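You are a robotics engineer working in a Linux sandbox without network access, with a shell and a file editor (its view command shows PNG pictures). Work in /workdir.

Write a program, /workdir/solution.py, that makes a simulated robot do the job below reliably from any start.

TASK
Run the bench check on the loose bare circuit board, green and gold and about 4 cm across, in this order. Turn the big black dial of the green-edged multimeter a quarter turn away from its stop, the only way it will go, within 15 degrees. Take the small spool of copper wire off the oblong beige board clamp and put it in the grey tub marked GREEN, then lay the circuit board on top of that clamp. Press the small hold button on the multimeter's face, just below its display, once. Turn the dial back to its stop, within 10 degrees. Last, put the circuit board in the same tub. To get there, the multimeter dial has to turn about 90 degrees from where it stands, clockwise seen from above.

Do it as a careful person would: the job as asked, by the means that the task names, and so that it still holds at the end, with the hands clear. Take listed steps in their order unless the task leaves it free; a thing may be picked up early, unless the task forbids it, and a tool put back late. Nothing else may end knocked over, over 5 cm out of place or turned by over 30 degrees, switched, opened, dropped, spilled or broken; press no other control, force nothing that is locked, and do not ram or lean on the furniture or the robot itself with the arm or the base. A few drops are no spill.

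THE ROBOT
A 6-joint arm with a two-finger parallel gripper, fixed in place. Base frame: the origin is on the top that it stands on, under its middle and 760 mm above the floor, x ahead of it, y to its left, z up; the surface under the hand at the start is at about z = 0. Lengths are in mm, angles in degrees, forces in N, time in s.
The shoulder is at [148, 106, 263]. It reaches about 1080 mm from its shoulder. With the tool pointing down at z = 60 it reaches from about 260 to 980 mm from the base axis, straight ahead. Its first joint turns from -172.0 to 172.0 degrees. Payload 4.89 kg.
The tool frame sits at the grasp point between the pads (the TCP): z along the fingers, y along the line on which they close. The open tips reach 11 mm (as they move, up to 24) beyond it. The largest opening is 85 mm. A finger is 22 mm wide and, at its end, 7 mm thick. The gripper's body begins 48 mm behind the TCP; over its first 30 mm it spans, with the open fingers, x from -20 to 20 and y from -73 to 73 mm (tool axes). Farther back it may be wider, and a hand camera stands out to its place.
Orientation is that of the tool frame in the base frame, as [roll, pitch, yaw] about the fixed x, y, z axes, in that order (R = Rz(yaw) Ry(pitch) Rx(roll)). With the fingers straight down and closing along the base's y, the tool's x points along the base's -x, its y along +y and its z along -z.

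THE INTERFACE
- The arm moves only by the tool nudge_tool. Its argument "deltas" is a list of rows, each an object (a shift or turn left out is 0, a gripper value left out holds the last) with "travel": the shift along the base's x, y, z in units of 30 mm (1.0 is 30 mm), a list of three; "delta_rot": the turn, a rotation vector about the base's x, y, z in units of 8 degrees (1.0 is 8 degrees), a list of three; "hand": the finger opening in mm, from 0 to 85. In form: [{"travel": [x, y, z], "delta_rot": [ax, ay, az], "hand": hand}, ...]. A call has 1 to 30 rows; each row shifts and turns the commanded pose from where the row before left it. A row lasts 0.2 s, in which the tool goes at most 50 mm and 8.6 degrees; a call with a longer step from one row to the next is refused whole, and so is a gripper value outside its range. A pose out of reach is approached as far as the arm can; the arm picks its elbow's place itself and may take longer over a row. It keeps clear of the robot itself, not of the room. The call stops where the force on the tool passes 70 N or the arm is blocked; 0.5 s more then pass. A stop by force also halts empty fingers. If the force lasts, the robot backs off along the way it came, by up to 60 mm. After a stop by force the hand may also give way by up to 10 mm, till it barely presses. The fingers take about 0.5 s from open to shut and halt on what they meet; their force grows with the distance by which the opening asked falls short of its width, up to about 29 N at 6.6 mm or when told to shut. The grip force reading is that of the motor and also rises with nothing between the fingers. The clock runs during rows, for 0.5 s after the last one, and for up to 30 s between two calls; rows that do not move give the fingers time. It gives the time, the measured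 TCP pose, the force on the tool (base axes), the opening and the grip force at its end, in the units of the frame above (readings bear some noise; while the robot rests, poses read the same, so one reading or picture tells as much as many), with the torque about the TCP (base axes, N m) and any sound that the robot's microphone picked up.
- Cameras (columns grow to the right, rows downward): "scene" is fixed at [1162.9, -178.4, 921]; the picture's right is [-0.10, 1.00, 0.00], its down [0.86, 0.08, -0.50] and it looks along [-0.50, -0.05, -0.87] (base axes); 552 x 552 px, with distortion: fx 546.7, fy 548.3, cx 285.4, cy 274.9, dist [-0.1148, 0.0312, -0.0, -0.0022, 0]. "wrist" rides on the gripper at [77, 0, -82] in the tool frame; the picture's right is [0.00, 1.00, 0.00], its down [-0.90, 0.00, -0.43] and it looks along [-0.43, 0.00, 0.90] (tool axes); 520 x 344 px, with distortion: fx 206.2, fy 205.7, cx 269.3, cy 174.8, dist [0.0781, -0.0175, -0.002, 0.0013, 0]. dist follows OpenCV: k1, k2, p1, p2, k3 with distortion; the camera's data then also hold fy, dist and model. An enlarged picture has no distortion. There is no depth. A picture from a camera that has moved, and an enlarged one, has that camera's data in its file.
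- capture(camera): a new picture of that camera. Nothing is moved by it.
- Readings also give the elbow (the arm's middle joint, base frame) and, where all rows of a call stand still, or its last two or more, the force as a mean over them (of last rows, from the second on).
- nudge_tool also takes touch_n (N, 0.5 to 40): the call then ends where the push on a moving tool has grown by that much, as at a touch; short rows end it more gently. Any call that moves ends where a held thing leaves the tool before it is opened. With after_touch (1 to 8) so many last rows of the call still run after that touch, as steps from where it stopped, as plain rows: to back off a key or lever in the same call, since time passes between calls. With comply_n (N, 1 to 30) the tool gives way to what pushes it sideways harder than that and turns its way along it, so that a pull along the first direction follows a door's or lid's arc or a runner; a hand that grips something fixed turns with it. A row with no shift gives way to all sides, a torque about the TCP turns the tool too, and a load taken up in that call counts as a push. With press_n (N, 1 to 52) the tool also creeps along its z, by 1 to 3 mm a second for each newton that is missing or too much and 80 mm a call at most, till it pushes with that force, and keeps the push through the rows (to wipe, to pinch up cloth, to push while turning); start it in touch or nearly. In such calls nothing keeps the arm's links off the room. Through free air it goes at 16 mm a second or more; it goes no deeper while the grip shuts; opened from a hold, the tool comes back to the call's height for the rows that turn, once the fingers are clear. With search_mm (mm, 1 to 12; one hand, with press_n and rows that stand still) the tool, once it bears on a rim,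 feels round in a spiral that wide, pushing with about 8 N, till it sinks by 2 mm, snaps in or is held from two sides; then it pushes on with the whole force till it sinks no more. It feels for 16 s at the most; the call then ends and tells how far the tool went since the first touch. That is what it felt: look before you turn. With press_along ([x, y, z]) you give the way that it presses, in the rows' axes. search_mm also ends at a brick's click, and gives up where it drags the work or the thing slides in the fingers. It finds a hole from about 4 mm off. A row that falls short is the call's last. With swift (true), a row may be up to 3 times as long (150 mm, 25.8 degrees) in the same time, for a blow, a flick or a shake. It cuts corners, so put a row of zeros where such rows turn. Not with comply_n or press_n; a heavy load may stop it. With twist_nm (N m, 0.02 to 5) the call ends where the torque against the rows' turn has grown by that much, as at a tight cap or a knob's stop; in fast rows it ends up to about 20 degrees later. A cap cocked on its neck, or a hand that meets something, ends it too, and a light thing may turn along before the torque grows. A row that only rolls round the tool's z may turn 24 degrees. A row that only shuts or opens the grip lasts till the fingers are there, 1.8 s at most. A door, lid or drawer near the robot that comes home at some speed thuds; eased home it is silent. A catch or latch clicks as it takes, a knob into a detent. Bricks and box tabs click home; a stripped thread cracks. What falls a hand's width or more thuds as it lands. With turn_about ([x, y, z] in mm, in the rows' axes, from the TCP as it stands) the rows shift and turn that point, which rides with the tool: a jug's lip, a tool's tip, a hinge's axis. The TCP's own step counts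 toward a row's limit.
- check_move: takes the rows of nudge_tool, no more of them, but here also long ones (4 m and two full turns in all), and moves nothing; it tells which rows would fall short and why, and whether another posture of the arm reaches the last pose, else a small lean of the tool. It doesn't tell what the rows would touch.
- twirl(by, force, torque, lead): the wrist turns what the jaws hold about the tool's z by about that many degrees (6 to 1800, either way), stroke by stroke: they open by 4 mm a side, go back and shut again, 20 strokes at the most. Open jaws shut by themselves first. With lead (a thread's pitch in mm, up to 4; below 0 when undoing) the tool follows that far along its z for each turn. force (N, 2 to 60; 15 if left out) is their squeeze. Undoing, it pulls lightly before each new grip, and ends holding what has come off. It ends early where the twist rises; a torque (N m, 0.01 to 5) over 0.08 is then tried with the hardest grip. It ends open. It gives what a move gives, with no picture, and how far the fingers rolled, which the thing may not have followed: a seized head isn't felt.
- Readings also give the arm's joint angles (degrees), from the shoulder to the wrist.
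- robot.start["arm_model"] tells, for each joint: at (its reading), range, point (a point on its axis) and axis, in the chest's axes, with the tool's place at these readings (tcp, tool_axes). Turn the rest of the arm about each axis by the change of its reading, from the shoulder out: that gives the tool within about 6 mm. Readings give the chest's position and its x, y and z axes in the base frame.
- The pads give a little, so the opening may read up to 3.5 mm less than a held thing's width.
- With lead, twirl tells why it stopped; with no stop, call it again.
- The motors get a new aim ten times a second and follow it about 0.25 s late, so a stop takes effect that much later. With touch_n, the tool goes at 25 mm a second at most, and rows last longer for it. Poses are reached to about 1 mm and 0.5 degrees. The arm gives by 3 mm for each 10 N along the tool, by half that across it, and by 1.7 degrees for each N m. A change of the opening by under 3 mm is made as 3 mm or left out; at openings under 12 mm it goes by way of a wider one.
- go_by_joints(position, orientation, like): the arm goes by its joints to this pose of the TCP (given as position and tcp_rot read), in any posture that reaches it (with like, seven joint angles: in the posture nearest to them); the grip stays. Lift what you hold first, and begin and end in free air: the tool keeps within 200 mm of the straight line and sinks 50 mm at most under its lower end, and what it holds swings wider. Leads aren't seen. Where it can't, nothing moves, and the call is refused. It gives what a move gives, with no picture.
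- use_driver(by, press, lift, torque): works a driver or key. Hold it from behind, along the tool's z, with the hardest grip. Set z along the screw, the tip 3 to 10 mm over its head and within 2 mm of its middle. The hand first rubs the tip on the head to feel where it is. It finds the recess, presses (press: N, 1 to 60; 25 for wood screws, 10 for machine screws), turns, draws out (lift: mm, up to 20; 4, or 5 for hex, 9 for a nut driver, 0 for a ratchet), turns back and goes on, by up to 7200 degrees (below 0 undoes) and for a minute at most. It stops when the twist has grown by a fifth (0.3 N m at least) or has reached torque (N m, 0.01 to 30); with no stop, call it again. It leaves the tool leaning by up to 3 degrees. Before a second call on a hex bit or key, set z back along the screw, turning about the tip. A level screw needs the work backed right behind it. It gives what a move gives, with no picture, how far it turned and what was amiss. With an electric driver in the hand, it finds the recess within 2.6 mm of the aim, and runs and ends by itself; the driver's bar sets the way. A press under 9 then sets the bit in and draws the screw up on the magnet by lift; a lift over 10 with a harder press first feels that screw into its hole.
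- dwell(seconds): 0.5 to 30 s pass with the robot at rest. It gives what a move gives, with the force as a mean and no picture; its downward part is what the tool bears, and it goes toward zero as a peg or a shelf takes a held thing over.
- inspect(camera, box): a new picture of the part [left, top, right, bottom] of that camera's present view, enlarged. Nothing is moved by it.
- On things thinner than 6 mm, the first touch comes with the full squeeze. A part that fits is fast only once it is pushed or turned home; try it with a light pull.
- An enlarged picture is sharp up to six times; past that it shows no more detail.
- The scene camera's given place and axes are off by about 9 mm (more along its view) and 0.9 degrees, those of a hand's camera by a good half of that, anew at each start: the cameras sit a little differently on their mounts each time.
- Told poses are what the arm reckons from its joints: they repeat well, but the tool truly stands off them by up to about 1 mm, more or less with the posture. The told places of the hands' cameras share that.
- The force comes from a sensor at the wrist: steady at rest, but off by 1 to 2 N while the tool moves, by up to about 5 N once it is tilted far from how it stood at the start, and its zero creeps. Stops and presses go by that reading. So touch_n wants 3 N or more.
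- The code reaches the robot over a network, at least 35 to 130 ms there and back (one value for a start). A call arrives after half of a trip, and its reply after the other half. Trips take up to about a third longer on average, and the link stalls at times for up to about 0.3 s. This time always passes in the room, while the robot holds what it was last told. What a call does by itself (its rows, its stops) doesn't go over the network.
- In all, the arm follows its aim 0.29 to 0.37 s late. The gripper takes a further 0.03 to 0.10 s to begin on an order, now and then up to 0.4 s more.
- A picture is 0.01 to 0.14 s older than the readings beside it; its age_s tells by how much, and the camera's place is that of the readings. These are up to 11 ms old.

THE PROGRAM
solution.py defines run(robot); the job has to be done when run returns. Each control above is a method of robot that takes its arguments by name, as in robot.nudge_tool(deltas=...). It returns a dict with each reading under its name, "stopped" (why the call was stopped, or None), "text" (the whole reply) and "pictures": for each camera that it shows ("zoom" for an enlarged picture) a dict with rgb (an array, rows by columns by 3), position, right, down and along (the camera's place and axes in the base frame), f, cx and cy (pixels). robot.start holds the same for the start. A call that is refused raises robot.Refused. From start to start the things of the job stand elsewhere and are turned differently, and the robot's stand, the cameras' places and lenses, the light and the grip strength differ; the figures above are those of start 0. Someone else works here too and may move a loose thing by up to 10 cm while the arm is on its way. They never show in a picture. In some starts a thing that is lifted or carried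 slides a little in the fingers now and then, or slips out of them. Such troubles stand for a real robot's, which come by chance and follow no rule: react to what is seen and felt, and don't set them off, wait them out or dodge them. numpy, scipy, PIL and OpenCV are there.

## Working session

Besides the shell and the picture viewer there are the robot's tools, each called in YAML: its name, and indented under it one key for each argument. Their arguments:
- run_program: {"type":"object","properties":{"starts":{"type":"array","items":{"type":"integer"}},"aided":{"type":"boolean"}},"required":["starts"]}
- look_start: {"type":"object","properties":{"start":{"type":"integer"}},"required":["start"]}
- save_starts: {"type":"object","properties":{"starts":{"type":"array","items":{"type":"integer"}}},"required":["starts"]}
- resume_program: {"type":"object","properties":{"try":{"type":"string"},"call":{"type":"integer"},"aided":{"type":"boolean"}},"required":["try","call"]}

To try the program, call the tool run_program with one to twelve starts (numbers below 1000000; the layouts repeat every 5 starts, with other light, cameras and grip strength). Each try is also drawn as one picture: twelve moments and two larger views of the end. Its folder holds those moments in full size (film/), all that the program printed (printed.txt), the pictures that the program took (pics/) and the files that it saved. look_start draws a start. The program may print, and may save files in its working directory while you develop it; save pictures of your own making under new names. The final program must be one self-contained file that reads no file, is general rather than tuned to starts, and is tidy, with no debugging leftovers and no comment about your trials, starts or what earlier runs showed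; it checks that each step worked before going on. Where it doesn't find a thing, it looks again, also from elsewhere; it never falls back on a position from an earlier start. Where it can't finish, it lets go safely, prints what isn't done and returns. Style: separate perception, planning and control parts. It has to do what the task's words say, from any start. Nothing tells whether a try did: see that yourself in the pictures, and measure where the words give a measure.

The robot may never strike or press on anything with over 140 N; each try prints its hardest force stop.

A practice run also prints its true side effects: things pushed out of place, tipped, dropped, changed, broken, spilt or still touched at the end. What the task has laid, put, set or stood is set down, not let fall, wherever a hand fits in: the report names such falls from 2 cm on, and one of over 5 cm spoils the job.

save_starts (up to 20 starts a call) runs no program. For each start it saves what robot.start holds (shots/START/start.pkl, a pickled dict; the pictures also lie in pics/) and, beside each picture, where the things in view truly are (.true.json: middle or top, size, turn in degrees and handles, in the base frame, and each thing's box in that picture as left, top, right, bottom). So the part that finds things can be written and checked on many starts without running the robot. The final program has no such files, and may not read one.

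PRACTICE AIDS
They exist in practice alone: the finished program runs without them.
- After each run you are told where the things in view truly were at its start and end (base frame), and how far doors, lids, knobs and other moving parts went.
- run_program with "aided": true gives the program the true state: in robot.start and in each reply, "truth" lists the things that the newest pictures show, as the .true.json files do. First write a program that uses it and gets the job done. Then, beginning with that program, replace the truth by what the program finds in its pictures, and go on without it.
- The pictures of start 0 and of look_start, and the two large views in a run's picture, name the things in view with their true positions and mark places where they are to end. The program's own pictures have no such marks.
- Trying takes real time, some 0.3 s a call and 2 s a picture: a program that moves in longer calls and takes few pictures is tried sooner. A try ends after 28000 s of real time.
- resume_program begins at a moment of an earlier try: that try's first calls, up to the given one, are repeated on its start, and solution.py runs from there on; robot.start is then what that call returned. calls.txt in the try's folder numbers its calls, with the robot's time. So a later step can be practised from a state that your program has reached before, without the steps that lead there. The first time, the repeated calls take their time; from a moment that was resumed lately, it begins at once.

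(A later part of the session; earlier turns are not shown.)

run_program:
  starts: [2,3,4,6]

```text
start 2: the program ran to its end; ended at 271 s after 153 calls; force stops 0; side effects: none; picture: runs/023_start2/film.png
truly, at the start (base frame, mm): multimeter dial middle [844.0, -391.0, 61.0], turned to 0.0 degrees (shut 0.0, open 345.0); copper wire spool middle [217.0, -255.0, 29.0], turned 180.0 degrees; tub marked GREEN middle [690.0, -380.0, 26.0], turned -180.0 degrees; small circuit board middle [520.0, 58.0, 2.0], turned -28.0 degrees; circuit board holder middle [217.0, -255.0, 9.0], turned 158.0 degrees; blue wide USB plug middle [467.0, -347.0, 33.0], turned 38.0 degrees; white wide USB plug middle [562.0, -349.0, 37.0], turned 45.0 degrees; orange ring round the upper front white cable middle [528.0, -384.0, 44.0]; red battery packet middle [414.0, -500.0, 302.0], turned 180.0 degrees; upper front white tied USB cable middle [530.0, -384.0, 42.0]; orange ring round the upper blue cable middle [429.0, -376.0, 36.0]; upper blue tied USB cable middle [429.0, -375.0, 36.0]; green tied USB cable middle [531.0, -369.0, 31.0], turned 180.0 degrees; upper front pink tied USB cable middle [539.0, -396.0, 51.0]; white small USB plug middle [520.0, -353.0, 16.0], turned -6.0 degrees; pink small USB plug middle [529.0, -344.0, 15.0], turned 128.0 degrees
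truly, at the end (base frame, mm): multimeter dial middle [843.0, -390.0, 61.0], turned to 0.0 degrees (shut 0.0, open 345.0); copper wire spool middle [712.0, -367.0, 16.0], turned -89.0 degrees; tub marked GREEN middle [690.0, -380.0, 26.0], turned 180.0 degrees; small circuit board middle [670.0, -368.0, 9.0], turned 89.0 degrees; circuit board holder middle [217.0, -255.0, 9.0], turned 158.0 degrees; multimeter hold button middle [871.0, -431.0, 77.0], slid to -0.0 (shut 0.0, open 2.0); red test lead plug middle [816.0, -338.0, 40.0], turned 180.0 degrees; black test lead plug middle [834.0, -338.0, 40.0], turned 180.0 degrees; red test lead middle [865.0, -222.0, -24.0]; white wide USB plug middle [562.0, -349.0, 37.0], turned 45.0 degrees; black test lead middle [896.0, -224.0, -23.0]; pink wide USB plug middle [578.0, -377.0, 41.0], turned 27.0 degrees; white charging plug middle [960.0, -179.0, 7.0], turned 174.0 degrees; pink small USB plug middle [529.0, -344.0, 15.0], turned 128.0 degrees; green tied USB cable middle [531.0, -369.0, 31.0], turned 180.0 degrees; black phone middle [950.0, -273.0, 6.0], turned 174.0 degrees
truly, parts that move: multimeter dial turns from 0 (shut) to 345 (open) degrees: 0 at the start, 0 to 90.6 on the way, 0 at the end; multimeter hold button slides from 0 (shut) to 2 (open) mm: -0 at the start, -0 to 1.5 on the way, -0 at the end; lamp shade turns from -25 (shut) to 35 (open) degrees: -0 at the start, -0 to -0 on the way, -0 at the end; multimeter stand turns from 0 (shut) to 98 (open) degrees: 98 at the start, 98 to 98 on the way, 98 at the end; black phone power button slides from 0 (shut) to 1 (open) mm: -0 at the start, -0 to -0 on the way, -0 at the end; upper box front latch turns from 0 (shut) to 150 (open) degrees: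 -0 at the start, -0 to -0 on the way, -0 at the end; straight tweezers leaf turns from 0 (shut) to 3 (open) degrees: -0 at the start, -0 to -0 on the way, -0 at the end; holder jaw slides from 0 (shut) to 30 (open) mm: -0 at the start, -0 to -0 on the way, -0 at the end
t271 The bench check is done.

start 3: the program ran to its end; ended at 278 s after 159 calls; force stops 0; side effects: none; picture: runs/023_start3/film.png
truly, at the start (base frame, mm): multimeter dial middle [944.0, -391.0, 61.0], turned to 0.0 degrees (shut 0.0, open 345.0); copper wire spool middle [317.0, -255.0, 29.0], turned 180.0 degrees; tub marked GREEN middle [790.0, -380.0, 26.0], turned -180.0 degrees; small circuit board middle [349.0, -120.0, 2.0], turned 150.0 degrees; circuit board holder middle [317.0, -255.0, 9.0], turned 158.0 degrees; multimeter hold button middle [971.0, -432.0, 77.0], slid to -0.0 (shut 0.0, open 2.0); lamp shade middle [339.0, -425.0, 224.0], turned to -0.0 degrees (shut -25.0, open 35.0); red battery packet middle [514.0, -500.0, 302.0], turned 180.0 degrees; green glass packet middle [514.0, -522.0, 287.0], turned 180.0 degrees; holder jaw middle [318.0, -254.0, 16.0], slid to -0.0 (shut 0.0, open 30.0); paste pot lid middle [366.0, -351.0, 24.0], turned 180.0 degrees; rosin dish middle [373.0, -261.0, 3.0], turned 180.0 degrees; green paste pot middle [366.0, -351.0, 13.0], turned 180.0 degrees; green solder spool middle [310.0, -343.0, 15.0], turned 160.0 degrees; upper blue tied USB cable middle [529.0, -375.0, 36.0]; copper wool tip cleaner middle [243.0, -220.0, 16.0], turned -180.0 degrees
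truly, at the end (base frame, mm): multimeter dial middle [945.0, -390.0, 61.0], turned to 0.0 degrees (shut 0.0, open 345.0); copper wire spool middle [811.0, -368.0, 16.0], turned -89.0 degrees; tub marked GREEN middle [790.0, -380.0, 26.0], turned 180.0 degrees; small circuit board middle [764.0, -369.0, 9.0], turned -91.0 degrees; circuit board holder middle [317.0, -255.0, 9.0], turned 158.0 degrees; multimeter hold button middle [972.0, -432.0, 77.0], slid to -0.0 (shut 0.0, open 2.0); red test lead plug middle [919.0, -338.0, 40.0], turned 179.0 degrees; black test lead plug middle [937.0, -339.0, 40.0], turned 179.0 degrees; red test lead middle [966.0, -222.0, -24.0]; black test lead middle [997.0, -225.0, -23.0]; white wide USB plug middle [662.0, -349.0, 37.0], turned 45.0 degrees; pink wide USB plug middle [678.0, -377.0, 41.0], turned 27.0 degrees; white charging plug middle [1061.0, -180.0, 5.0], turned 174.0 degrees; black phone middle [1051.0, -274.0, 5.0], turned 174.0 degrees; green tied USB cable middle [631.0, -369.0, 31.0], turned 180.0 degrees; digital multimeter middle [944.0, -420.0, 54.0], turned 179.0 degrees
truly, parts that move: multimeter dial turns from 0 (shut) to 345 (open) degrees: 0 at the start, 0 to 91.4 on the way, 0 at the end; multimeter hold button slides from 0 (shut) to 2 (open) mm: -0 at the start, -0 to 1.5 on the way, -0 at the end; lamp shade turns from -25 (shut) to 35 (open) degrees: -0 at the start, -0 to -0 on the way, -0 at the end; holder jaw slides from 0 (shut) to 30 (open) mm: -0 at the start, -0 to -0 on the way, -0 at the end; multimeter stand turns from 0 (shut) to 98 (open) degrees: 98 at the start, 98 to 98 on the way, 98 at the end; upper box front latch turns from 0 (shut) to 150 (open) degrees: -0 at the start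, -0 to -0 on the way, -0 at the end; nipper handle turns from 0 (shut) to 22 (open) degrees: -0 at the start, -0 to -0 on the way, -0 at the end; straight tweezers leaf turns from 0 (shut) to 3 (open) degrees: -0 at the start, -0 to -0 on the way, -0 at the end
t278 The bench check is done.

start 4: the program ran to its end; ended at 264 s after 159 calls; force stops 0; side effects: none; picture: runs/023_start4/film.png
truly, at the start (base frame, mm): multimeter dial middle [944.0, 391.0, 61.0], turned to 0.0 degrees (shut 0.0, open 345.0); copper wire spool middle [404.0, 44.0, 29.0], turned -135.0 degrees; tub marked GREEN middle [827.0, 290.0, 26.0], turned -135.0 degrees; small circuit board middle [514.0, 506.0, 2.0], turned -105.0 degrees; circuit board holder middle [404.0, 44.0, 9.0], turned -157.0 degrees; lamp shade middle [540.0, -61.0, 224.0], turned to -0.0 degrees (shut -25.0, open 35.0); rosin dish middle [449.0, 79.0, 3.0], turned -135.0 degrees; blue wide USB plug middle [646.0, 156.0, 33.0], turned 83.0 degrees; upper blue tied USB cable middle [639.0, 108.0, 36.0]; blue small USB plug middle [600.0, 106.0, 9.0], turned -171.0 degrees; paste pot lid middle [507.0, 11.0, 24.0], turned -135.0 degrees; white tied USB cable middle [635.0, 108.0, 22.0], turned -123.0 degrees; green paste pot middle [507.0, 11.0, 13.0], turned -135.0 degrees; red battery packet middle [717.0, 10.0, 302.0], turned -135.0 degrees; green wide USB plug middle [667.0, 105.0, 41.0], turned 89.0 degrees; copper wool tip cleaner middle [327.0, 17.0, 16.0], turned -135.0 degrees
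truly, at the end (base frame, mm): multimeter dial middle [944.0, 392.0, 61.0], turned to 0.0 degrees (shut 0.0, open 345.0); copper wire spool middle [832.0, 311.0, 16.0], turned -44.0 degrees; tub marked GREEN middle [827.0, 290.0, 26.0], turned -135.0 degrees; small circuit board middle [801.0, 278.0, 9.0], turned -48.0 degrees; circuit board holder middle [404.0, 44.0, 9.0], turned -157.0 degrees; multimeter hold button middle [992.0, 382.0, 77.0], slid to -0.0 (shut 0.0, open 2.0); red test lead plug middle [889.0, 410.0, 40.0], turned -136.0 degrees; black test lead plug middle [902.0, 423.0, 40.0], turned -136.0 degrees; red test lead middle [841.0, 526.0, -24.0]; black test lead middle [864.0, 546.0, -23.0]; white wide USB plug middle [715.0, 221.0, 37.0], turned 90.0 degrees; pink wide USB plug middle [746.0, 213.0, 41.0], turned 72.0 degrees; white charging plug middle [877.0, 623.0, 5.0], turned -141.0 degrees; pink small USB plug middle [688.0, 202.0, 15.0], turned 173.0 degrees; black phone middle [937.0, 549.0, 5.0], turned -141.0 degrees; green tied USB cable middle [707.0, 185.0, 31.0], turned -135.0 degrees
truly, parts that move: multimeter dial turns from 0 (shut) to 345 (open) degrees: 0 at the start, 0 to 91.6 on the way, 0 at the end; lamp shade turns from -25 (shut) to 35 (open) degrees: -0 at the start, -0 to -0 on the way, -0 at the end; multimeter hold button slides from 0 (shut) to 2 (open) mm: -0 at the start, -0 to 1.7 on the way, -0 at the end; multimeter stand turns from 0 (shut) to 98 (open) degrees: 98 at the start, 98 to 98 on the way, 98 at the end; black phone power button slides from 0 (shut) to 1 (open) mm: -0 at the start, -0 to -0 on the way, -0 at the end; upper box front latch turns from 0 (shut) to 150 (open) degrees: -0 at the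 start, -0 to -0 on the way, -0 at the end; holder jaw slides from 0 (shut) to 30 (open) mm: -0 at the start, -0 to -0 on the way, -0 at the end; nipper handle turns from 0 (shut) to 22 (open) degrees: -0 at the start, -0 to -0 on the way, -0 at the end
t264 The bench check is done.

start 6: the program ran to its end; ended at 284 s after 154 calls; force stops 0; side effects: none; picture: runs/023_start6/film.png
truly, at the start (base frame, mm): multimeter dial middle [894.0, -391.0, 61.0], turned to 0.0 degrees (shut 0.0, open 345.0); copper wire spool middle [267.0, -255.0, 29.0], turned 180.0 degrees; tub marked GREEN middle [740.0, -380.0, 26.0], turned -180.0 degrees; small circuit board middle [719.0, -124.0, 2.0], turned -5.0 degrees; circuit board holder middle [267.0, -255.0, 9.0], turned 158.0 degrees; lamp shade middle [289.0, -425.0, 224.0], turned to -0.0 degrees (shut -25.0, open 35.0); red battery packet middle [464.0, -500.0, 302.0], turned 180.0 degrees; green glass packet middle [464.0, -522.0, 287.0], turned 180.0 degrees; green small USB plug middle [428.0, -406.0, 19.0], turned 155.0 degrees; upper green tied USB cable middle [463.0, -430.0, 27.0]; green wide USB plug middle [496.0, -397.0, 41.0], turned 44.0 degrees; upper blue tied USB cable middle [479.0, -375.0, 36.0]; paste pot lid middle [316.0, -351.0, 24.0], turned 180.0 degrees; tub marked BLUE middle [265.0, -645.0, 393.0], turned 180.0 degrees; orange toothbrush middle [422.0, -398.0, 13.0], turned -67.0 degrees; oval screw magnet middle [400.0, -401.0, 7.0], turned 100.0 degrees
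truly, at the end (base frame, mm): multimeter dial middle [895.0, -391.0, 61.0], turned to 0.0 degrees (shut 0.0, open 345.0); copper wire spool middle [764.0, -368.0, 16.0], turned -90.0 degrees; tub marked GREEN middle [740.0, -380.0, 26.0], turned 180.0 degrees; small circuit board middle [720.0, -369.0, 9.0], turned 90.0 degrees; circuit board holder middle [267.0, -255.0, 9.0], turned 158.0 degrees; white wide USB plug middle [612.0, -349.0, 37.0], turned 45.0 degrees; pink wide USB plug middle [628.0, -377.0, 41.0], turned 27.0 degrees; pink small USB plug middle [579.0, -344.0, 15.0], turned 128.0 degrees; green tied USB cable middle [581.0, -369.0, 31.0], turned 180.0 degrees; white small USB plug middle [570.0, -353.0, 16.0], turned -6.0 degrees; orange ring round the upper front white cable middle [578.0, -384.0, 44.0]; upper front white tied USB cable middle [580.0, -384.0, 42.0]; orange ring round the upper front pink cable middle [588.0, -398.0, 54.0]; upper front pink tied USB cable middle [589.0, -396.0, 51.0]; white tied USB cable middle [577.0, -368.0, 10.0], turned 176.0 degrees; blue wide USB plug middle [517.0, -347.0, 33.0], turned 38.0 degrees
truly, parts that move: multimeter dial turns from 0 (shut) to 345 (open) degrees: 0 at the start, 0 to 89.9 on the way, 0 at the end; lamp shade turns from -25 (shut) to 35 (open) degrees: -0 at the start, -0 to -0 on the way, -0 at the end; multimeter hold button slides from 0 (shut) to 2 (open) mm: -0 at the start, -0 to 1.6 on the way, -0 at the end; multimeter stand turns from 0 (shut) to 98 (open) degrees: 98 at the start, 97.8 to 98 on the way, 97.8 at the end; upper box front latch turns from 0 (shut) to 150 (open) degrees: -0 at the start, -0 to -0 on the way, -0 at the end; black phone power button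 slides from 0 (shut) to 1 (open) mm: -0 at the start, -0 to -0 on the way, -0 at the end; holder jaw slides from 0 (shut) to 30 (open) mm: -0 at the start, -0 to -0 on the way, -0 at the end; nipper handle turns from 0 (shut) to 22 (open) degrees: -0 at the start, -0 to -0 on the way, -0 at the end
t284 The bench check is done.
```

```bash
cd /workdir; ls; ls runs | tail -20; wc -l src/*.py; cat src/a_geometry.py src/b_models.py
```

```text
dev
pics
runs
shots
solution.py
src
src_ctx2
start0
013_start15
013_start2
014_start0
015_start0
016_start2
016_start3
016_start4
016_start6
017_start3
018_start3
019_start2
019_start3
020_start2
020_start3
021_start3
022_start3
023_start2
023_start3
023_start4
023_start6
  100 src/a_geometry.py
  179 src/b_models.py
  315 src/c_vision.py
  263 src/d_planning.py
   87 src/e_control.py
  385 src/f_job.py
 1329 total
"""Bench check on a loose circuit board.

The file has four parts: geometry helpers, perception (models of the things and how
they are found in pictures), planning (where the hand has to be) and control (guarded
moves), followed by the job that ties them together. Lengths are in mm, angles in
degrees, forces in N; a pose is a 4 x 4 matrix in the robot's base frame.
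"""
from contextlib import suppress
from dataclasses import dataclass

import cv2
import numpy as np
from scipy.optimize import least_squares
from scipy.spatial.transform import Rotation

# ====================================================================== geometry

X, Y, Z = np.eye(3)


class Failure(Exception):
    """A step did not work out."""


def unit(vector):
    vector = np.asarray(vector, float)
    return vector / np.linalg.norm(vector, axis=-1, keepdims=True)


def level(vector):
    """The horizontal part of a vector."""
    return np.asarray(vector, float) * (1, 1, 0)


def pose(position=(0, 0, 0), rotation=np.eye(3)):
    matrix = np.eye(4)
    matrix[:3, :3], matrix[:3, 3] = rotation, position
    return matrix


def shift(x=0.0, y=0.0, z=0.0):
    return pose((x, y, z))


def turn(axis, degrees):
    return pose(rotation=Rotation.from_rotvec(unit(axis) * degrees, degrees=True).as_matrix())


def offset(values):
    """The pose for three shifts followed by a rotation vector."""
    return pose(values[:3], Rotation.from_rotvec(values[3:6], degrees=True).as_matrix())


def place(frame):
    return frame[:3, 3]


def axis(frame, vector):
    """A direction given in the frame's axes, in the base's axes."""
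    return frame[:3, :3] @ np.asarray(vector, float)


def carry(frame, points):
    """Points given in the frame, in the base frame."""
    return np.asarray(points, float) @ frame[:3, :3].T + place(frame)


def aimed(position, z_axis, x_towards):
    """The pose with this z axis whose x axis is as near as can be to a direction."""
    z_axis = unit(z_axis)
    x_axis = unit(x_towards - z_axis * np.dot(x_towards, z_axis))
    return pose(position, np.column_stack([x_axis, np.cross(z_axis, x_axis), z_axis]))


def at_height(frame, height):
    return shift(z=height - frame[2, 3]) @ frame


def heading(vector):
    return np.degrees(np.arctan2(vector[1], vector[0]))


def wrapped(degrees):
    return (degrees + 180) % 360 - 180


def rotation_between(start, end):
    """The rotation vector, in the base's axes, that turns one pose into the other."""
    return Rotation.from_matrix(end[:3, :3] @ start[:3, :3].T).as_rotvec(degrees=True)


def distance(a, b):
    return float(np.linalg.norm(np.asarray(a) - b))


def tilt(frame):
    """The angle between the frame's z axis and the vertical line."""
    return np.degrees(np.arccos(min(1.0, abs(frame[2, 2]))))


# ============================================================ perception: models

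def box(x0, y0, x1, y1):
    return np.array([(x0, y0), (x1, y0), (x1, y1), (x0, y1)], float)


def oval(x, y, radius_x, radius_y=None):
    angles = np.linspace(0, 2 * np.pi, 48, endpoint=False)
    return np.column_stack([x + radius_x * np.cos(angles), y + (radius_y or radius_x) * np.sin(angles)])


@dataclass
class Patch:
    """A level polygon of one colour. Later patches cover earlier ones; None is any colour."""
    corners: np.ndarray
    height: float
    colour: tuple


@dataclass
class Edge:
    """A line that runs anticlockwise round its surface, seen from above."""
    corners: np.ndarray
    height: object      # one for the whole line, or one for each corner
    contrast: int = 0   # +1: lighter than its surroundings, -1: darker, 0: either
    facing: int = 0     # on a wall: +1 counts while the wall's outside is in view, -1 while it isn't
    closed: bool = True

    def samples(self, spacing):
        """Rows of (point, outward normal, contrast, facing) spread along the line."""
        corners = np.column_stack([self.corners, np.broadcast_to(self.height, len(self.corners))]).astype(float)
        if self.closed:
            corners = np.vstack([corners, corners[0]])
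        rows = []
        for corner, side in zip(corners, np.diff(corners, axis=0)):
            count = max(1, int(np.linalg.norm(side) / spacing))
            for share in (np.arange(count) + 1) / (count + 1):
                rows.append([*(corner + share * side), *unit(np.cross(side, Z)), self.contrast, self.facing])
        return rows


class Model:
    """What a thing looks like, in its own frame."""

    def __init__(self, name, patches, edges, grain, rest, sway, min_score, min_fit, turns=24, period=360,
                 backdrops=(), capture=None, faintest=2.0, plain=0.0):
        self.name = name
        self.grain = grain        # size of the smallest feature that the coarse search uses
        self.rest = rest          # its pose when it stands on the bench at the origin
        self.sway = np.array(sway, float)   # how far a fit may stray from a guess, per degree of freedom
        self.capture = capture or 0.8 * grain   # how far from a guess its edges are sought
        self.faintest = faintest                # weakest edge that counts, in grey levels per pixel
        self.plain = plain                      # lines thinner than this are wiped out before that
        self.yaws = np.arange(turns) * period / turns
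        self.min_score = min_score   # colour match that is worth a closer look
        self.min_fit = min_fit       # share of the edges that has to be seen to be sure
        rows = np.array([row for edge in edges for row in edge.samples(grain / 3)])
        self.edge_points, self.edge_normals = rows[:, :3], rows[:, 3:6]
        self.edge_contrast, self.edge_facing = rows[:, 6], rows[:, 7]
        self.spots, self.spot_patch = self._spots(patches)
        colours = [patch.colour or (0, 0, 0) for patch in patches]
        # The first patch may stand for what lies round the thing, in each of the backdrops' colours.
        self.palettes = [np.float32([first, *colours[1:]]) for first in backdrops or colours[:1]]
        self.own_spots = self.spot_patch >= bool(backdrops)
        self.radius = np.linalg.norm(self.spots[:, :2], axis=1).max()

    def _spots(self, patches):
        """A grid of points over the patches, and for each the patch that shows there."""
        corners = np.vstack([patch.corners for patch in patches])
        low, high = corners.min(0), corners.max(0)
        counts = np.round((high - low) / self.grain).astype(int)
        xs, ys = (low[k] + (np.arange(counts[k]) + 0.5) * (high[k] - low[k]) / counts[k] for k in (0, 1))
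        spots, owners = [], []
        for x in xs:
            for y in ys:
                inside = [k for k, patch in enumerate(patches)
                          if cv2.pointPolygonTest(np.float32(patch.corners), (x, y), False) > 0]
                if inside and patches[inside[-1]].colour:
                    spots.append((x, y, patches[inside[-1]].height))
                    owners.append(inside[-1])
        return np.array(spots), np.array(owners)


BENCH_GREY = (72, 70, 68)
TUB_GREY = (175, 175, 175)

# The meter's frame lies on its tilted face, at the dial's pivot, with y towards the display.
DIAL_TOP = 14.3
RIDGE_WIDTH = 9
POINTER_SPAN = (9.5, 17.0)
BUTTON = np.array([-28.3, 44.3, 2.8])
PANEL = box(-34.56, -33.58, 34.56, 33.58)
DISPLAY = box(-31.3, 61.3, 31.3, 96.0)
METER = Model(
    "multimeter",
    [Patch(box(-45, -63, 45, 108), -3, (55, 135, 105)), Patch(box(-37, -58, 37, 108), 0, (90, 84, 76)),
     Patch(PANEL, 0, (205, 195, 170)), Patch(oval(0, 0, 20), 6, (42, 42, 42)),
     Patch(DISPLAY, 3, (125, 132, 105)), Patch(box(2, -63, 36, -40), 10, None)],
    [Edge(PANEL, 0, +1), Edge(DISPLAY, 3, +1)],
    grain=9, rest=shift(z=56) @ turn(X, 25.5), sway=(30, 30, 30, 5, 5, 20), min_score=0.4, min_fit=0.75)

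# The tub's frame lies in the middle of its underside, with y along its length.
TUB_RIM = 45
TUB_FLOOR = 4


def tub_walls(half_width, half_length, height, facing):
    corners = box(-half_width, -half_length, half_width, half_length)
    return [Edge([a + 10 * unit(b - a), b - 10 * unit(b - a)], height, +1, facing, closed=False)
            for a, b in zip(corners, np.roll(corners, -1, axis=0))]


TUB = Model(
    "tub",
    [Patch(box(-72, -96, 72, 96), 25, BENCH_GREY), Patch(box(-60, -84, 60, 84), 25, None),
     Patch(box(-50, -72, 50, 72), TUB_RIM, TUB_GREY)],
    tub_walls(52.5, 75, TUB_RIM, -1) + tub_walls(52, 70.5, 1, +1),
    grain=12, rest=shift(z=3), sway=(30, 30, 1.5, 0.2, 0.2, 20), min_score=0.5, min_fit=0.72,
    turns=12, period=180, capture=32, faintest=7, plain=4)

# The clamp's frame lies under the middle of its plate, with y towards its fixed jaw.
PLATE_TOP = 11
JAW = np.array([0.0, 1.0, 20.0])    # middle of the sliding jaw's top, the highest part of the clamp
CLAMP = Model(
    "board clamp",
    [Patch(box(-42, -56, 42, 70), 5, BENCH_GREY), Patch(box(-30, -56, 30, 49), PLATE_TOP, (150, 135, 90)),
     Patch(box(-5, -56, 5, 49), PLATE_TOP, (55, 55, 52)), Patch(box(-30, 49, 30, 57), 18, (100, 96, 90)),
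     Patch(oval(0, -4, 17, 20), 25, None)],
    [Edge([(30, -54), (30, 46)], PLATE_TOP, +1, closed=False), Edge([(-30, 46), (-30, -54)], PLATE_TOP, +1, closed=False),
     Edge([(-28, -55.5), (-8, -55.5)], PLATE_TOP, +1, closed=False), Edge([(8, -55.5), (28, -55.5)], PLATE_TOP, +1, closed=False),
     Edge([(4.8, 16), (4.8, 45)], PLATE_TOP, -1, closed=False), Edge([(-4.8, 45), (-4.8, 16)], PLATE_TOP, -1, closed=False),
     Edge([(-28, 49.3), (28, 49.3)], 18, 0, closed=False), Edge([(28, 57), (-28, 57)], 18, +1, closed=False)],
    grain=7, rest=shift(), sway=(20, 20, 1.5, 0.2, 0.2, 20), min_score=0.35, min_fit=0.7)

# The spool's frame lies in the middle of its top.
SPOOL_WIDTH = 27
SPOOL_HEIGHT = 18
SPOOL = Model(
    "spool",
    [Patch(oval(0, 0, SPOOL_WIDTH / 2), 0, (140, 132, 125)), Patch(oval(0, 0, 5.4), 0, (45, 42, 40))],
    [Edge(oval(0, 0, SPOOL_WIDTH / 2), 0), Edge(oval(0, 0, 5.4), 0, -1)],
    grain=2.7, rest=shift(z=SPOOL_HEIGHT), sway=(10, 10, 25, 1, 1, 0.01), min_score=0.65, min_fit=0.8,
    turns=1)

# Lying on its side, the spool has its frame in its middle, with x along its axis.
WINDING = 11.5


def winding_end(side):
    angles = side * np.radians(np.linspace(-50, 50, 9))
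    return Edge(np.column_stack([np.full(9, side * 7.2), WINDING * np.sin(angles)]), WINDING * np.cos(angles), closed=False)


TOPPLED_SPOOL = Model(
    "spool on its side",
    [Patch(box(-18, -21, 18, 21), 0, BENCH_GREY), Patch(box(-9, -14, 9, 14), 0, None),
     Patch(box(-12, -9, 12, 9), 9, (100, 96, 92)), Patch(box(-6, -9, 6, 9), 9, (185, 110, 68))],
    [Edge([(-6, -WINDING), (6, -WINDING)], 0, closed=False), Edge([(6, WINDING), (-6, WINDING)], 0, closed=False),
     winding_end(+1), winding_end(-1)],
    grain=3, rest=shift(z=SPOOL_WIDTH / 2), sway=(10, 10, 4, 0.01, 3, 20), min_score=0.6, min_fit=0.6,
    turns=12, period=180, backdrops=(BENCH_GREY, TUB_GREY))

# The board's frame lies on its sheet, at its centre of weight, with y towards its tab.
BOARD_WIDTH = 42
BOARD_SHEET = 1.2
BOARD_OUTLINE = np.array([(-21, -16.5), (21, -16.5), (21, 13.5), (4, 13.5), (4, 19.5), (-8, 19.5), (-8, 11.4),
                          (-20.1, 15.4)])
BOARD_PATCHES = [
    Patch(BOARD_OUTLINE, 0, (122, 132, 98)), Patch(oval(0, 1, 14, 9), 1, (160, 112, 68)),
    Patch(box(-16, 4, -6, 11), 1, (108, 104, 102)), Patch(box(-4, -15.5, 7, -9), 1, (88, 90, 82)),
    Patch(box(2.5, 5, 9, 12), 1, (185, 140, 60)), Patch(box(-10, -9, 2, -2), 1, (175, 125, 58)),
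    Patch(box(9, 3, 17, 11), 1, (180, 176, 168)), Patch(box(-16.5, -13, -10, -6.5), 1, (175, 168, 160))]
BOARD = Model(
    "circuit board", [Patch(box(-28, -24, 28, 26), 0, BENCH_GREY)] + BOARD_PATCHES,
    [Edge(BOARD_OUTLINE, 0, facing=-1), Edge(BOARD_OUTLINE, -0.7, facing=+1)],
    grain=4, rest=shift(z=BOARD_SHEET), sway=(10, 10, 15, 3, 3, 20), min_score=0.52, min_fit=0.75,
    backdrops=(BENCH_GREY, TUB_GREY))
```

```bash
cd /workdir; cat src/c_vision.py
```

```text
# ============================================================ perception: pictures

# Lightness and two colour differences, weighted so that colour counts as much as light.
FEATURES = np.array([[0.33, 0.34, 0.33], [1.2, -1.2, 0.0], [0.4, 0.4, -0.8]], np.float32).T
MIN_COLOUR = 0.3


class View:
    """A picture with its camera. `fingertip` is the outer corner of what the hand hides in it."""

    def __init__(self, picture, correction=np.eye(4), fingertip=None):
        self.rgb = np.asarray(picture["rgb"], np.float32)
        self.size = np.array(self.rgb.shape[1::-1])
        self.told = aimed(picture["position"], picture["along"], np.asarray(picture["right"]))
        self.camera = self.told @ correction
        self.focal = np.array([picture["f"], picture.get("fy") or picture["f"]])
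        self.centre = np.array([picture["cx"], picture["cy"]])
        self.lens = np.zeros(5) if picture.get("dist") is None else np.asarray(picture["dist"])
        self.blind = None if fingertip is None else np.abs(self.rays(fingertip))

    def rays(self, points, camera=None):
        camera = self.camera if camera is None else camera
        local = (np.asarray(points) - place(camera)) @ camera[:3, :3]
        return local[..., :2] / np.maximum(local[..., 2:], 1e-3)

    def project(self, points, camera=None):
        x, y = np.moveaxis(np.clip(self.rays(points, camera), -1.7, 1.7), -1, 0)
        k1, k2, p1, p2, k3 = self.lens
        r2 = x * x + y * y
        gain = 1 + r2 * (k1 + r2 * (k2 + r2 * k3))
        bent = [x * gain + 2 * p1 * x * y + p2 * (r2 + 2 * x * x), y * gain + p1 * (r2 + 2 * y * y) + 2 * p2 * x * y]
        return self.centre + self.focal * np.stack(bent, axis=-1)

    def sees(self, points, margin=1):
        pixels, rays = self.project(points), self.rays(points)
        seen = np.all((pixels > margin) & (pixels < self.size - 1 - margin) & (np.abs(rays) < 1.7), axis=-1)
        if self.blind is not None:
            below = rays[..., 1] - self.blind[1]
            seen &= (below < 0) | (np.abs(rays[..., 0]) > self.blind[0] + 1.4 * below)
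        return seen

    def scale(self, point):
        """Pixels per mm at a point."""
        return self.focal[0] / max(50.0, (point - place(self.camera)) @ axis(self.camera, Z))

    def blurred(self, sigma, thinnest=0):
        """The picture smoothed, and without lines thinner than so many pixels."""
        image = self.rgb if thinnest < 1 else np.float32(cv2.medianBlur(np.uint8(self.rgb), 2 * int(thinnest) + 1))
        return cv2.GaussianBlur(image, (0, 0), max(sigma, 0.3))


def read(image, pixels):
    """The image's values at a two-dimensional array of pixel positions."""
    return cv2.remap(image, np.float32(pixels), None, cv2.INTER_LINEAR, borderMode=cv2.BORDER_REPLICATE)


def likeness(sums, colours, spot_count):
    """Correlation of picture and model, from per-patch sums of (features, their square, 1)."""
    counts, totals = sums[..., 4], sums[..., :3]
    count = np.maximum(counts.sum(0), 1)
    model_mean = np.tensordot(counts, colours, (0, 0)) / count[..., None]
    seen_mean = totals.sum(0) / count[..., None]
    model_spread = np.tensordot(counts, (colours ** 2).sum(1), (0, 0)) / count - (model_mean ** 2).sum(-1)
    seen_spread = sums[..., 3].sum(0) / count - (seen_mean ** 2).sum(-1)
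    shared = np.einsum("kijc,kc->ij", totals, colours) / count - (model_mean * seen_mean).sum(-1)
    model_spread = np.maximum(model_spread, 1)
    score = shared / np.sqrt(model_spread * (np.maximum(seen_spread, 0) + 0.05 * model_spread))
    return score * np.clip(count / spot_count * 1.6, 0, 1)


def scan(view, model, centre, reach, step, yaws, keep=1):
    """The best (score, pose) for the model standing within `reach` of `centre`, by its colours."""
    cells, border = int(reach / step), int(model.radius / step) + 2
    line = step * np.arange(-cells - border, cells + border + 1)
    ground = np.stack(np.meshgrid(line, line, [0.0], indexing="ij"), axis=-1)[:, :, 0] + centre
    spots = carry(model.rest, model.spots)
    layer_gap = max(2.0, step)
    layer_of = np.round(spots[:, 2] / layer_gap).astype(int)
    image = view.blurred(0.3 * model.grain * view.scale(centre)) @ FEATURES
    layers = {}
    for layer in set(layer_of):
        points = ground + Z * layer * layer_gap
        values = read(image, view.project(points))
        stack = np.dstack([values, (values ** 2).sum(-1), np.ones(values.shape[:2], np.float32)])
        layers[layer] = stack * view.sees(points)[..., None]
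    used = np.argwhere(layers[layer_of[0]][border:-border, border:-border, 4] > 0)
    if len(used) == 0:
        return []
    low = np.maximum(used.min(0) - border, 0)
    size = np.minimum(used.max(0) + border, 2 * cells) + 1 - low
    best, best_yaw = np.full(size, -1.0), np.zeros(size)
    for yaw in yaws:
        starts = np.round(carry(turn(Z, yaw), spots)[:, :2] / step).astype(int) + border + low
        sums = np.zeros((len(model.palettes[0]), *size, 5), np.float32)
        for (i, j), layer, patch in zip(starts, layer_of, model.spot_patch):
            sums[patch] += layers[layer][i:i + size[0], j:j + size[1]]
        score = np.max([likeness(sums, colours @ FEATURES, len(spots)) for colours in model.palettes], axis=0)
        best_yaw[score > best] = yaw
        best = np.maximum(best, score)
    found, apart = [], int(0.6 * model.radius / step) + 1
    while len(found) < keep and best.max() > 0:
        i, j = np.unravel_index(best.argmax(), best.shape)
        position = ground[i + low[0] + border, j + low[1] + border]
        found.append((best[i, j], pose(position) @ turn(Z, best_yaw[i, j]) @ model.rest))
        best[max(0, i - apart):i + apart, max(0, j - apart):j + apart] = -1
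    return found


def colour_match(view, model, frame):
    """Correlation of the picture's colours with the model's own, at one pose."""
    points = carry(frame, model.spots)
    chosen = model.own_spots & view.sees(points)
    if chosen.sum() < 8:
        return 0.0
    image = view.blurred(0.3 * model.grain * view.scale(place(frame)))
    seen, wanted = read(image, view.project(points[None, chosen]))[0], model.palettes[0][model.spot_patch[chosen]]
    seen, wanted = (((colours - colours.mean(0)) @ FEATURES).ravel() for colours in (seen, wanted))
    return float(seen @ wanted / max(1.0, np.linalg.norm(seen) * np.linalg.norm(wanted)))


@dataclass
class Trace:
    """Where a picture shows a model's edge points, measured across the edges."""
    view: View
    points: np.ndarray
    normals: np.ndarray
    pixels: np.ndarray
    sought: float

    def misses(self, frame, camera=None):
        return ((self.view.project(carry(frame, self.points), camera) - self.pixels) * self.normals).sum(1)


def trace(view, model, frame, reach):
    """Look for the model's edges up to `reach` mm from where the pose puts them."""
    points, outward = carry(frame, model.edge_points), model.edge_normals @ frame[:3, :3].T
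    showing = model.edge_facing * ((place(view.camera) - points) * outward).sum(1) >= 0
    chosen = showing & view.sees(points, 3)
    sought = max(chosen.sum(), 0.4 * showing.sum())
    if not chosen.any():
        return Trace(view, np.zeros((0, 3)), np.zeros((0, 2)), np.zeros((0, 2)), sought)
    span = max(2.5, reach * view.scale(place(frame)))
    points, outward, contrast = points[chosen], outward[chosen], model.edge_contrast[chosen, None]
    pixels = view.project(points)
    along = unit(view.project(points + 0.1 * np.cross(axis(frame, Z), outward)) - pixels)
    normals = along[:, ::-1] * (1, -1)
    normals *= np.sign(((view.project(points + 0.1 * outward) - pixels) * normals).sum(1))[:, None]
    steps = np.linspace(-span, span, 2 * int(2 * span) + 1)
    image = view.blurred(0.8, model.plain * view.scale(place(frame)))
    profile = np.mean([read(image, (pixels + side * along)[:, None] + steps[:, None] * normals[:, None])
                       for side in (-2, -1, 0, 1, 2)], axis=0)
    fall = -np.gradient(profile, steps, axis=1)
    strength = np.where(contrast == 0, np.linalg.norm(fall @ FEATURES, axis=-1), contrast * fall.mean(-1))
    before, middle, after = strength[:, :-2], strength[:, 1:-1], strength[:, 2:]
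    peaks = np.where((middle >= before) & (middle > after), middle, 0)
    best = np.argmax(peaks * np.exp(-(steps[1:-1] / span) ** 2), axis=1)
    pick = (np.arange(len(best)), best)
    bend = np.minimum(before[pick] - 2 * middle[pick] + after[pick], -1e-6)
    across = steps[best + 1] + (steps[1] - steps[0]) * (before[pick] - after[pick]) / (2 * bend)
    clear = peaks[pick] > model.faintest
    return Trace(view, model.edge_points[chosen][clear], normals[clear],
                 (pixels + across[:, None] * normals)[clear], sought)


def solve(traces, guess, sway, slack, mount_sway=()):
    """The pose that best explains the traces and, if it may sway too, the camera's correction."""
    spread = np.concatenate([sway, mount_sway])

    def errors(values):
        frame = guess @ offset(values[:6] * spread[:6])
        mount = offset(values[6:] * spread[6:]) if len(mount_sway) else None
        misses = np.concatenate([t.misses(frame, None if mount is None else t.view.told @ mount) for t in traces])
        softened = np.sign(misses) * np.sqrt(np.log1p((misses / slack) ** 2))
        return np.concatenate([softened, values])

    values = least_squares(errors, np.zeros(len(spread)), x_scale="jac", max_nfev=40).x * spread
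    return guess @ offset(values[:6]), offset(values[6:]) if len(mount_sway) else None


@dataclass
class Sighting:
    """A thing's pose, the share of its edges that the picture bears out, and how well its colours match."""
    pose: np.ndarray
    fit: float
    colour: float
    trace: Trace


def fit(view, model, guess, sway=None):
    """Settle a guessed pose on the edges in a picture. The lean is freed only once the place is found."""
    sway = model.sway if sway is None else np.asarray(sway, float)
    frame, scale = guess, view.scale(place(guess))
    for reach, lean in zip(np.geomspace(model.capture, 0.15 * model.grain, 5), (0.1, 0.1, 1, 1, 1)):
        found = trace(view, model, frame, reach)
        if len(found.points) < 0.5 * found.sought:
            return Sighting(frame, 0.0, 0.0, found)
        frame, _ = solve([found], frame, sway * (1, 1, 1, lean, lean, 1), max(0.4, 0.2 * reach * scale))
    found = trace(view, model, frame, 0.4 * model.grain)
    agreed = np.abs(found.misses(frame)) < max(1.0, 0.1 * model.grain * scale)
    return Sighting(frame, agreed.sum() / found.sought, colour_match(view, model, frame), found)


def best_fit(view, model, guesses, sway=None):
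    return max((fit(view, model, guess, sway) for guess in guesses), key=lambda seen: seen.fit + 0.3 * seen.colour)


def recognise(view, model, guess, reach):
    """The better of two fits: from the guess itself, and from the best colour match near it."""
    ground = place(guess) - Z * model.rest[2, 3]
    yaws = [0.0] if len(model.yaws) == 1 else np.concatenate([model.yaws + k * model.yaws[1] / 3 for k in range(3)])
    matches = scan(view, model, ground, reach, model.grain / 3, yaws)
    return best_fit(view, model, [guess] + [match for _, match in matches])


def pointer_angle(view, meter):
    """How far clockwise from its stop the dial's white pointer stands."""
    angles = np.arange(-180, 180, 0.5)
    ways = np.column_stack([np.sin(np.radians(angles)), np.cos(np.radians(angles)), 0 * angles])
    line = ways[:, None] * np.linspace(*POINTER_SPAN, 12)[:, None] + Z * DIAL_TOP
    light = view.blurred(0.35 * view.scale(place(meter))).mean(-1)
    middle, left, right = (read(light, view.project(carry(meter, line + side * np.cross(ways, Z)[:, None])))
                           for side in (0, -2.0, 2.0))
    stripe = np.percentile(middle - np.maximum(left, right), 30, axis=1)
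    if stripe.max() < 8:
        return None
    apart = wrapped(angles - angles[stripe.argmax()])
    weights = np.clip(stripe - stripe.max() / 2, 0, None) * (np.abs(apart) < 8)
    return angles[stripe.argmax()] + np.average(apart, weights=weights)


class Thing:
    """One of the job's things: the ways it can lie, and how and where it was last seen or left."""

    def __init__(self, *models):
        self.models, self.model, self.pose = models, models[0], None
        self.name = self.model.name
        self.handled = False    # only then can it have fallen over

    def ways(self):
        return sorted(self.models, key=lambda model: model is not self.model) if self.handled else [self.model]


class Eyes:
    """Takes pictures and finds things in them."""

    def __init__(self, robot, arm):
        self.robot, self.arm = robot, arm
        self.first = {camera: View(picture) for camera, picture in robot.start["pictures"].items()}
        self.mount = np.linalg.inv(arm.pose) @ self.first["wrist"].told
        self.correction = np.eye(4)

    def _view(self, picture, camera, hidden=True):
        if camera == "scene":
            return View(picture)
        corner = (22 if self.arm.holding else 13, self.arm.opening / 2 + 14, FINGERTIP)
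        return View(picture, self.correction, carry(self.arm.pose, corner) if hidden else None)

    def wide(self, camera="wrist"):
        return self._view(self.robot.capture(camera=camera)["pictures"][camera], camera)

    def enlarged(self, points, camera="wrist", hidden=True):
        """An enlarged picture that takes in these points."""
        lens = self.first[camera]
        pixels = lens.project(points, self.arm.pose @ self.mount @ self.correction if camera == "wrist" else None)
        low, high = np.clip(pixels.min(0), 0, lens.size), np.clip(pixels.max(0), 0, lens.size)
        half = lens.size / 2 * np.clip(((high - low) / lens.size).max(), 1 / 6, 0.95)
        middle = np.clip((low + high) / 2, half, lens.size - half)
        corners = [int(value) for value in (*(middle - half), *(middle + half))]
        return self._view(self.robot.inspect(camera=camera, box=corners)["pictures"]["zoom"], camera, hidden)

    def confirm(self, model, guess, camera="wrist", margin=14):
        """Look closely at where a thing should be; a sighting if it is there."""
        outline = carry(guess, model.edge_points + margin * model.edge_normals)
        seen = recognise(self.enlarged(outline, camera), model, guess, margin)
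        min_fit = model.min_fit * (1.0 if camera == "wrist" else 0.8)
        return seen if seen.fit >= min_fit and seen.colour >= MIN_COLOUR else None

    def at_hand(self, model, expected):
        """The pose of a thing at or between the fingers: as expected in case of doubt, None if it is gone."""
        view = self.enlarged(carry(expected, model.edge_points + 14 * model.edge_normals), hidden=model is METER)
        slides = [pose(axis(self.arm.pose, (x, 0, z))) @ expected for x in range(-12, 13, 4) for z in (-5, 0, 5)]
        slides.sort(key=lambda frame: -colour_match(view, model, frame))
        seen = best_fit(view, model, [expected] + slides[:2], (3, 3, 5, 10, 10, 5))
        if seen.fit >= 0.6 and seen.colour >= MIN_COLOUR:
            return seen.pose
        return expected if colour_match(view, model, expected) >= MIN_COLOUR else None

    def search(self, thing, view, centre, reach, camera="wrist"):
        """Look closely at the likeliest places in a wide picture until the thing is found."""
        for model in thing.ways():
            for score, guess in scan(view, model, centre, reach, model.grain * 2 / 3, model.yaws, keep=3):
                seen = self.confirm(model, guess, camera) if score >= model.min_score else None
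                if seen:
                    thing.model, thing.pose = model, seen.pose
                    return seen
        return None

    def find_again(self, thing):
        """Find a thing where it was, or near there if it has fallen or someone has moved it."""
        expected, thing.pose = thing.pose, None
        seen = self.confirm(thing.model, expected)
        if seen:
            thing.pose = seen.pose
        return seen or self.search(thing, self.wide(), level(place(expected)), 150)

    def calibrate(self, sightings):
        """Work out how the hand's camera sits on its mount from several sightings of the meter."""
        traces, meter = [seen.trace for seen in sightings], sightings[0].pose
        for slack in (8.0, 2.0, 0.7):
            meter, self.correction = solve(traces, meter, METER.sway, slack, (5, 5, 5, 0.7, 0.7, 0.7))
        misses = np.concatenate([t.misses(meter, t.view.told @ self.correction) / t.view.scale(place(meter))
                                 for t in traces])
        return meter, np.percentile(np.abs(misses), 80)
```

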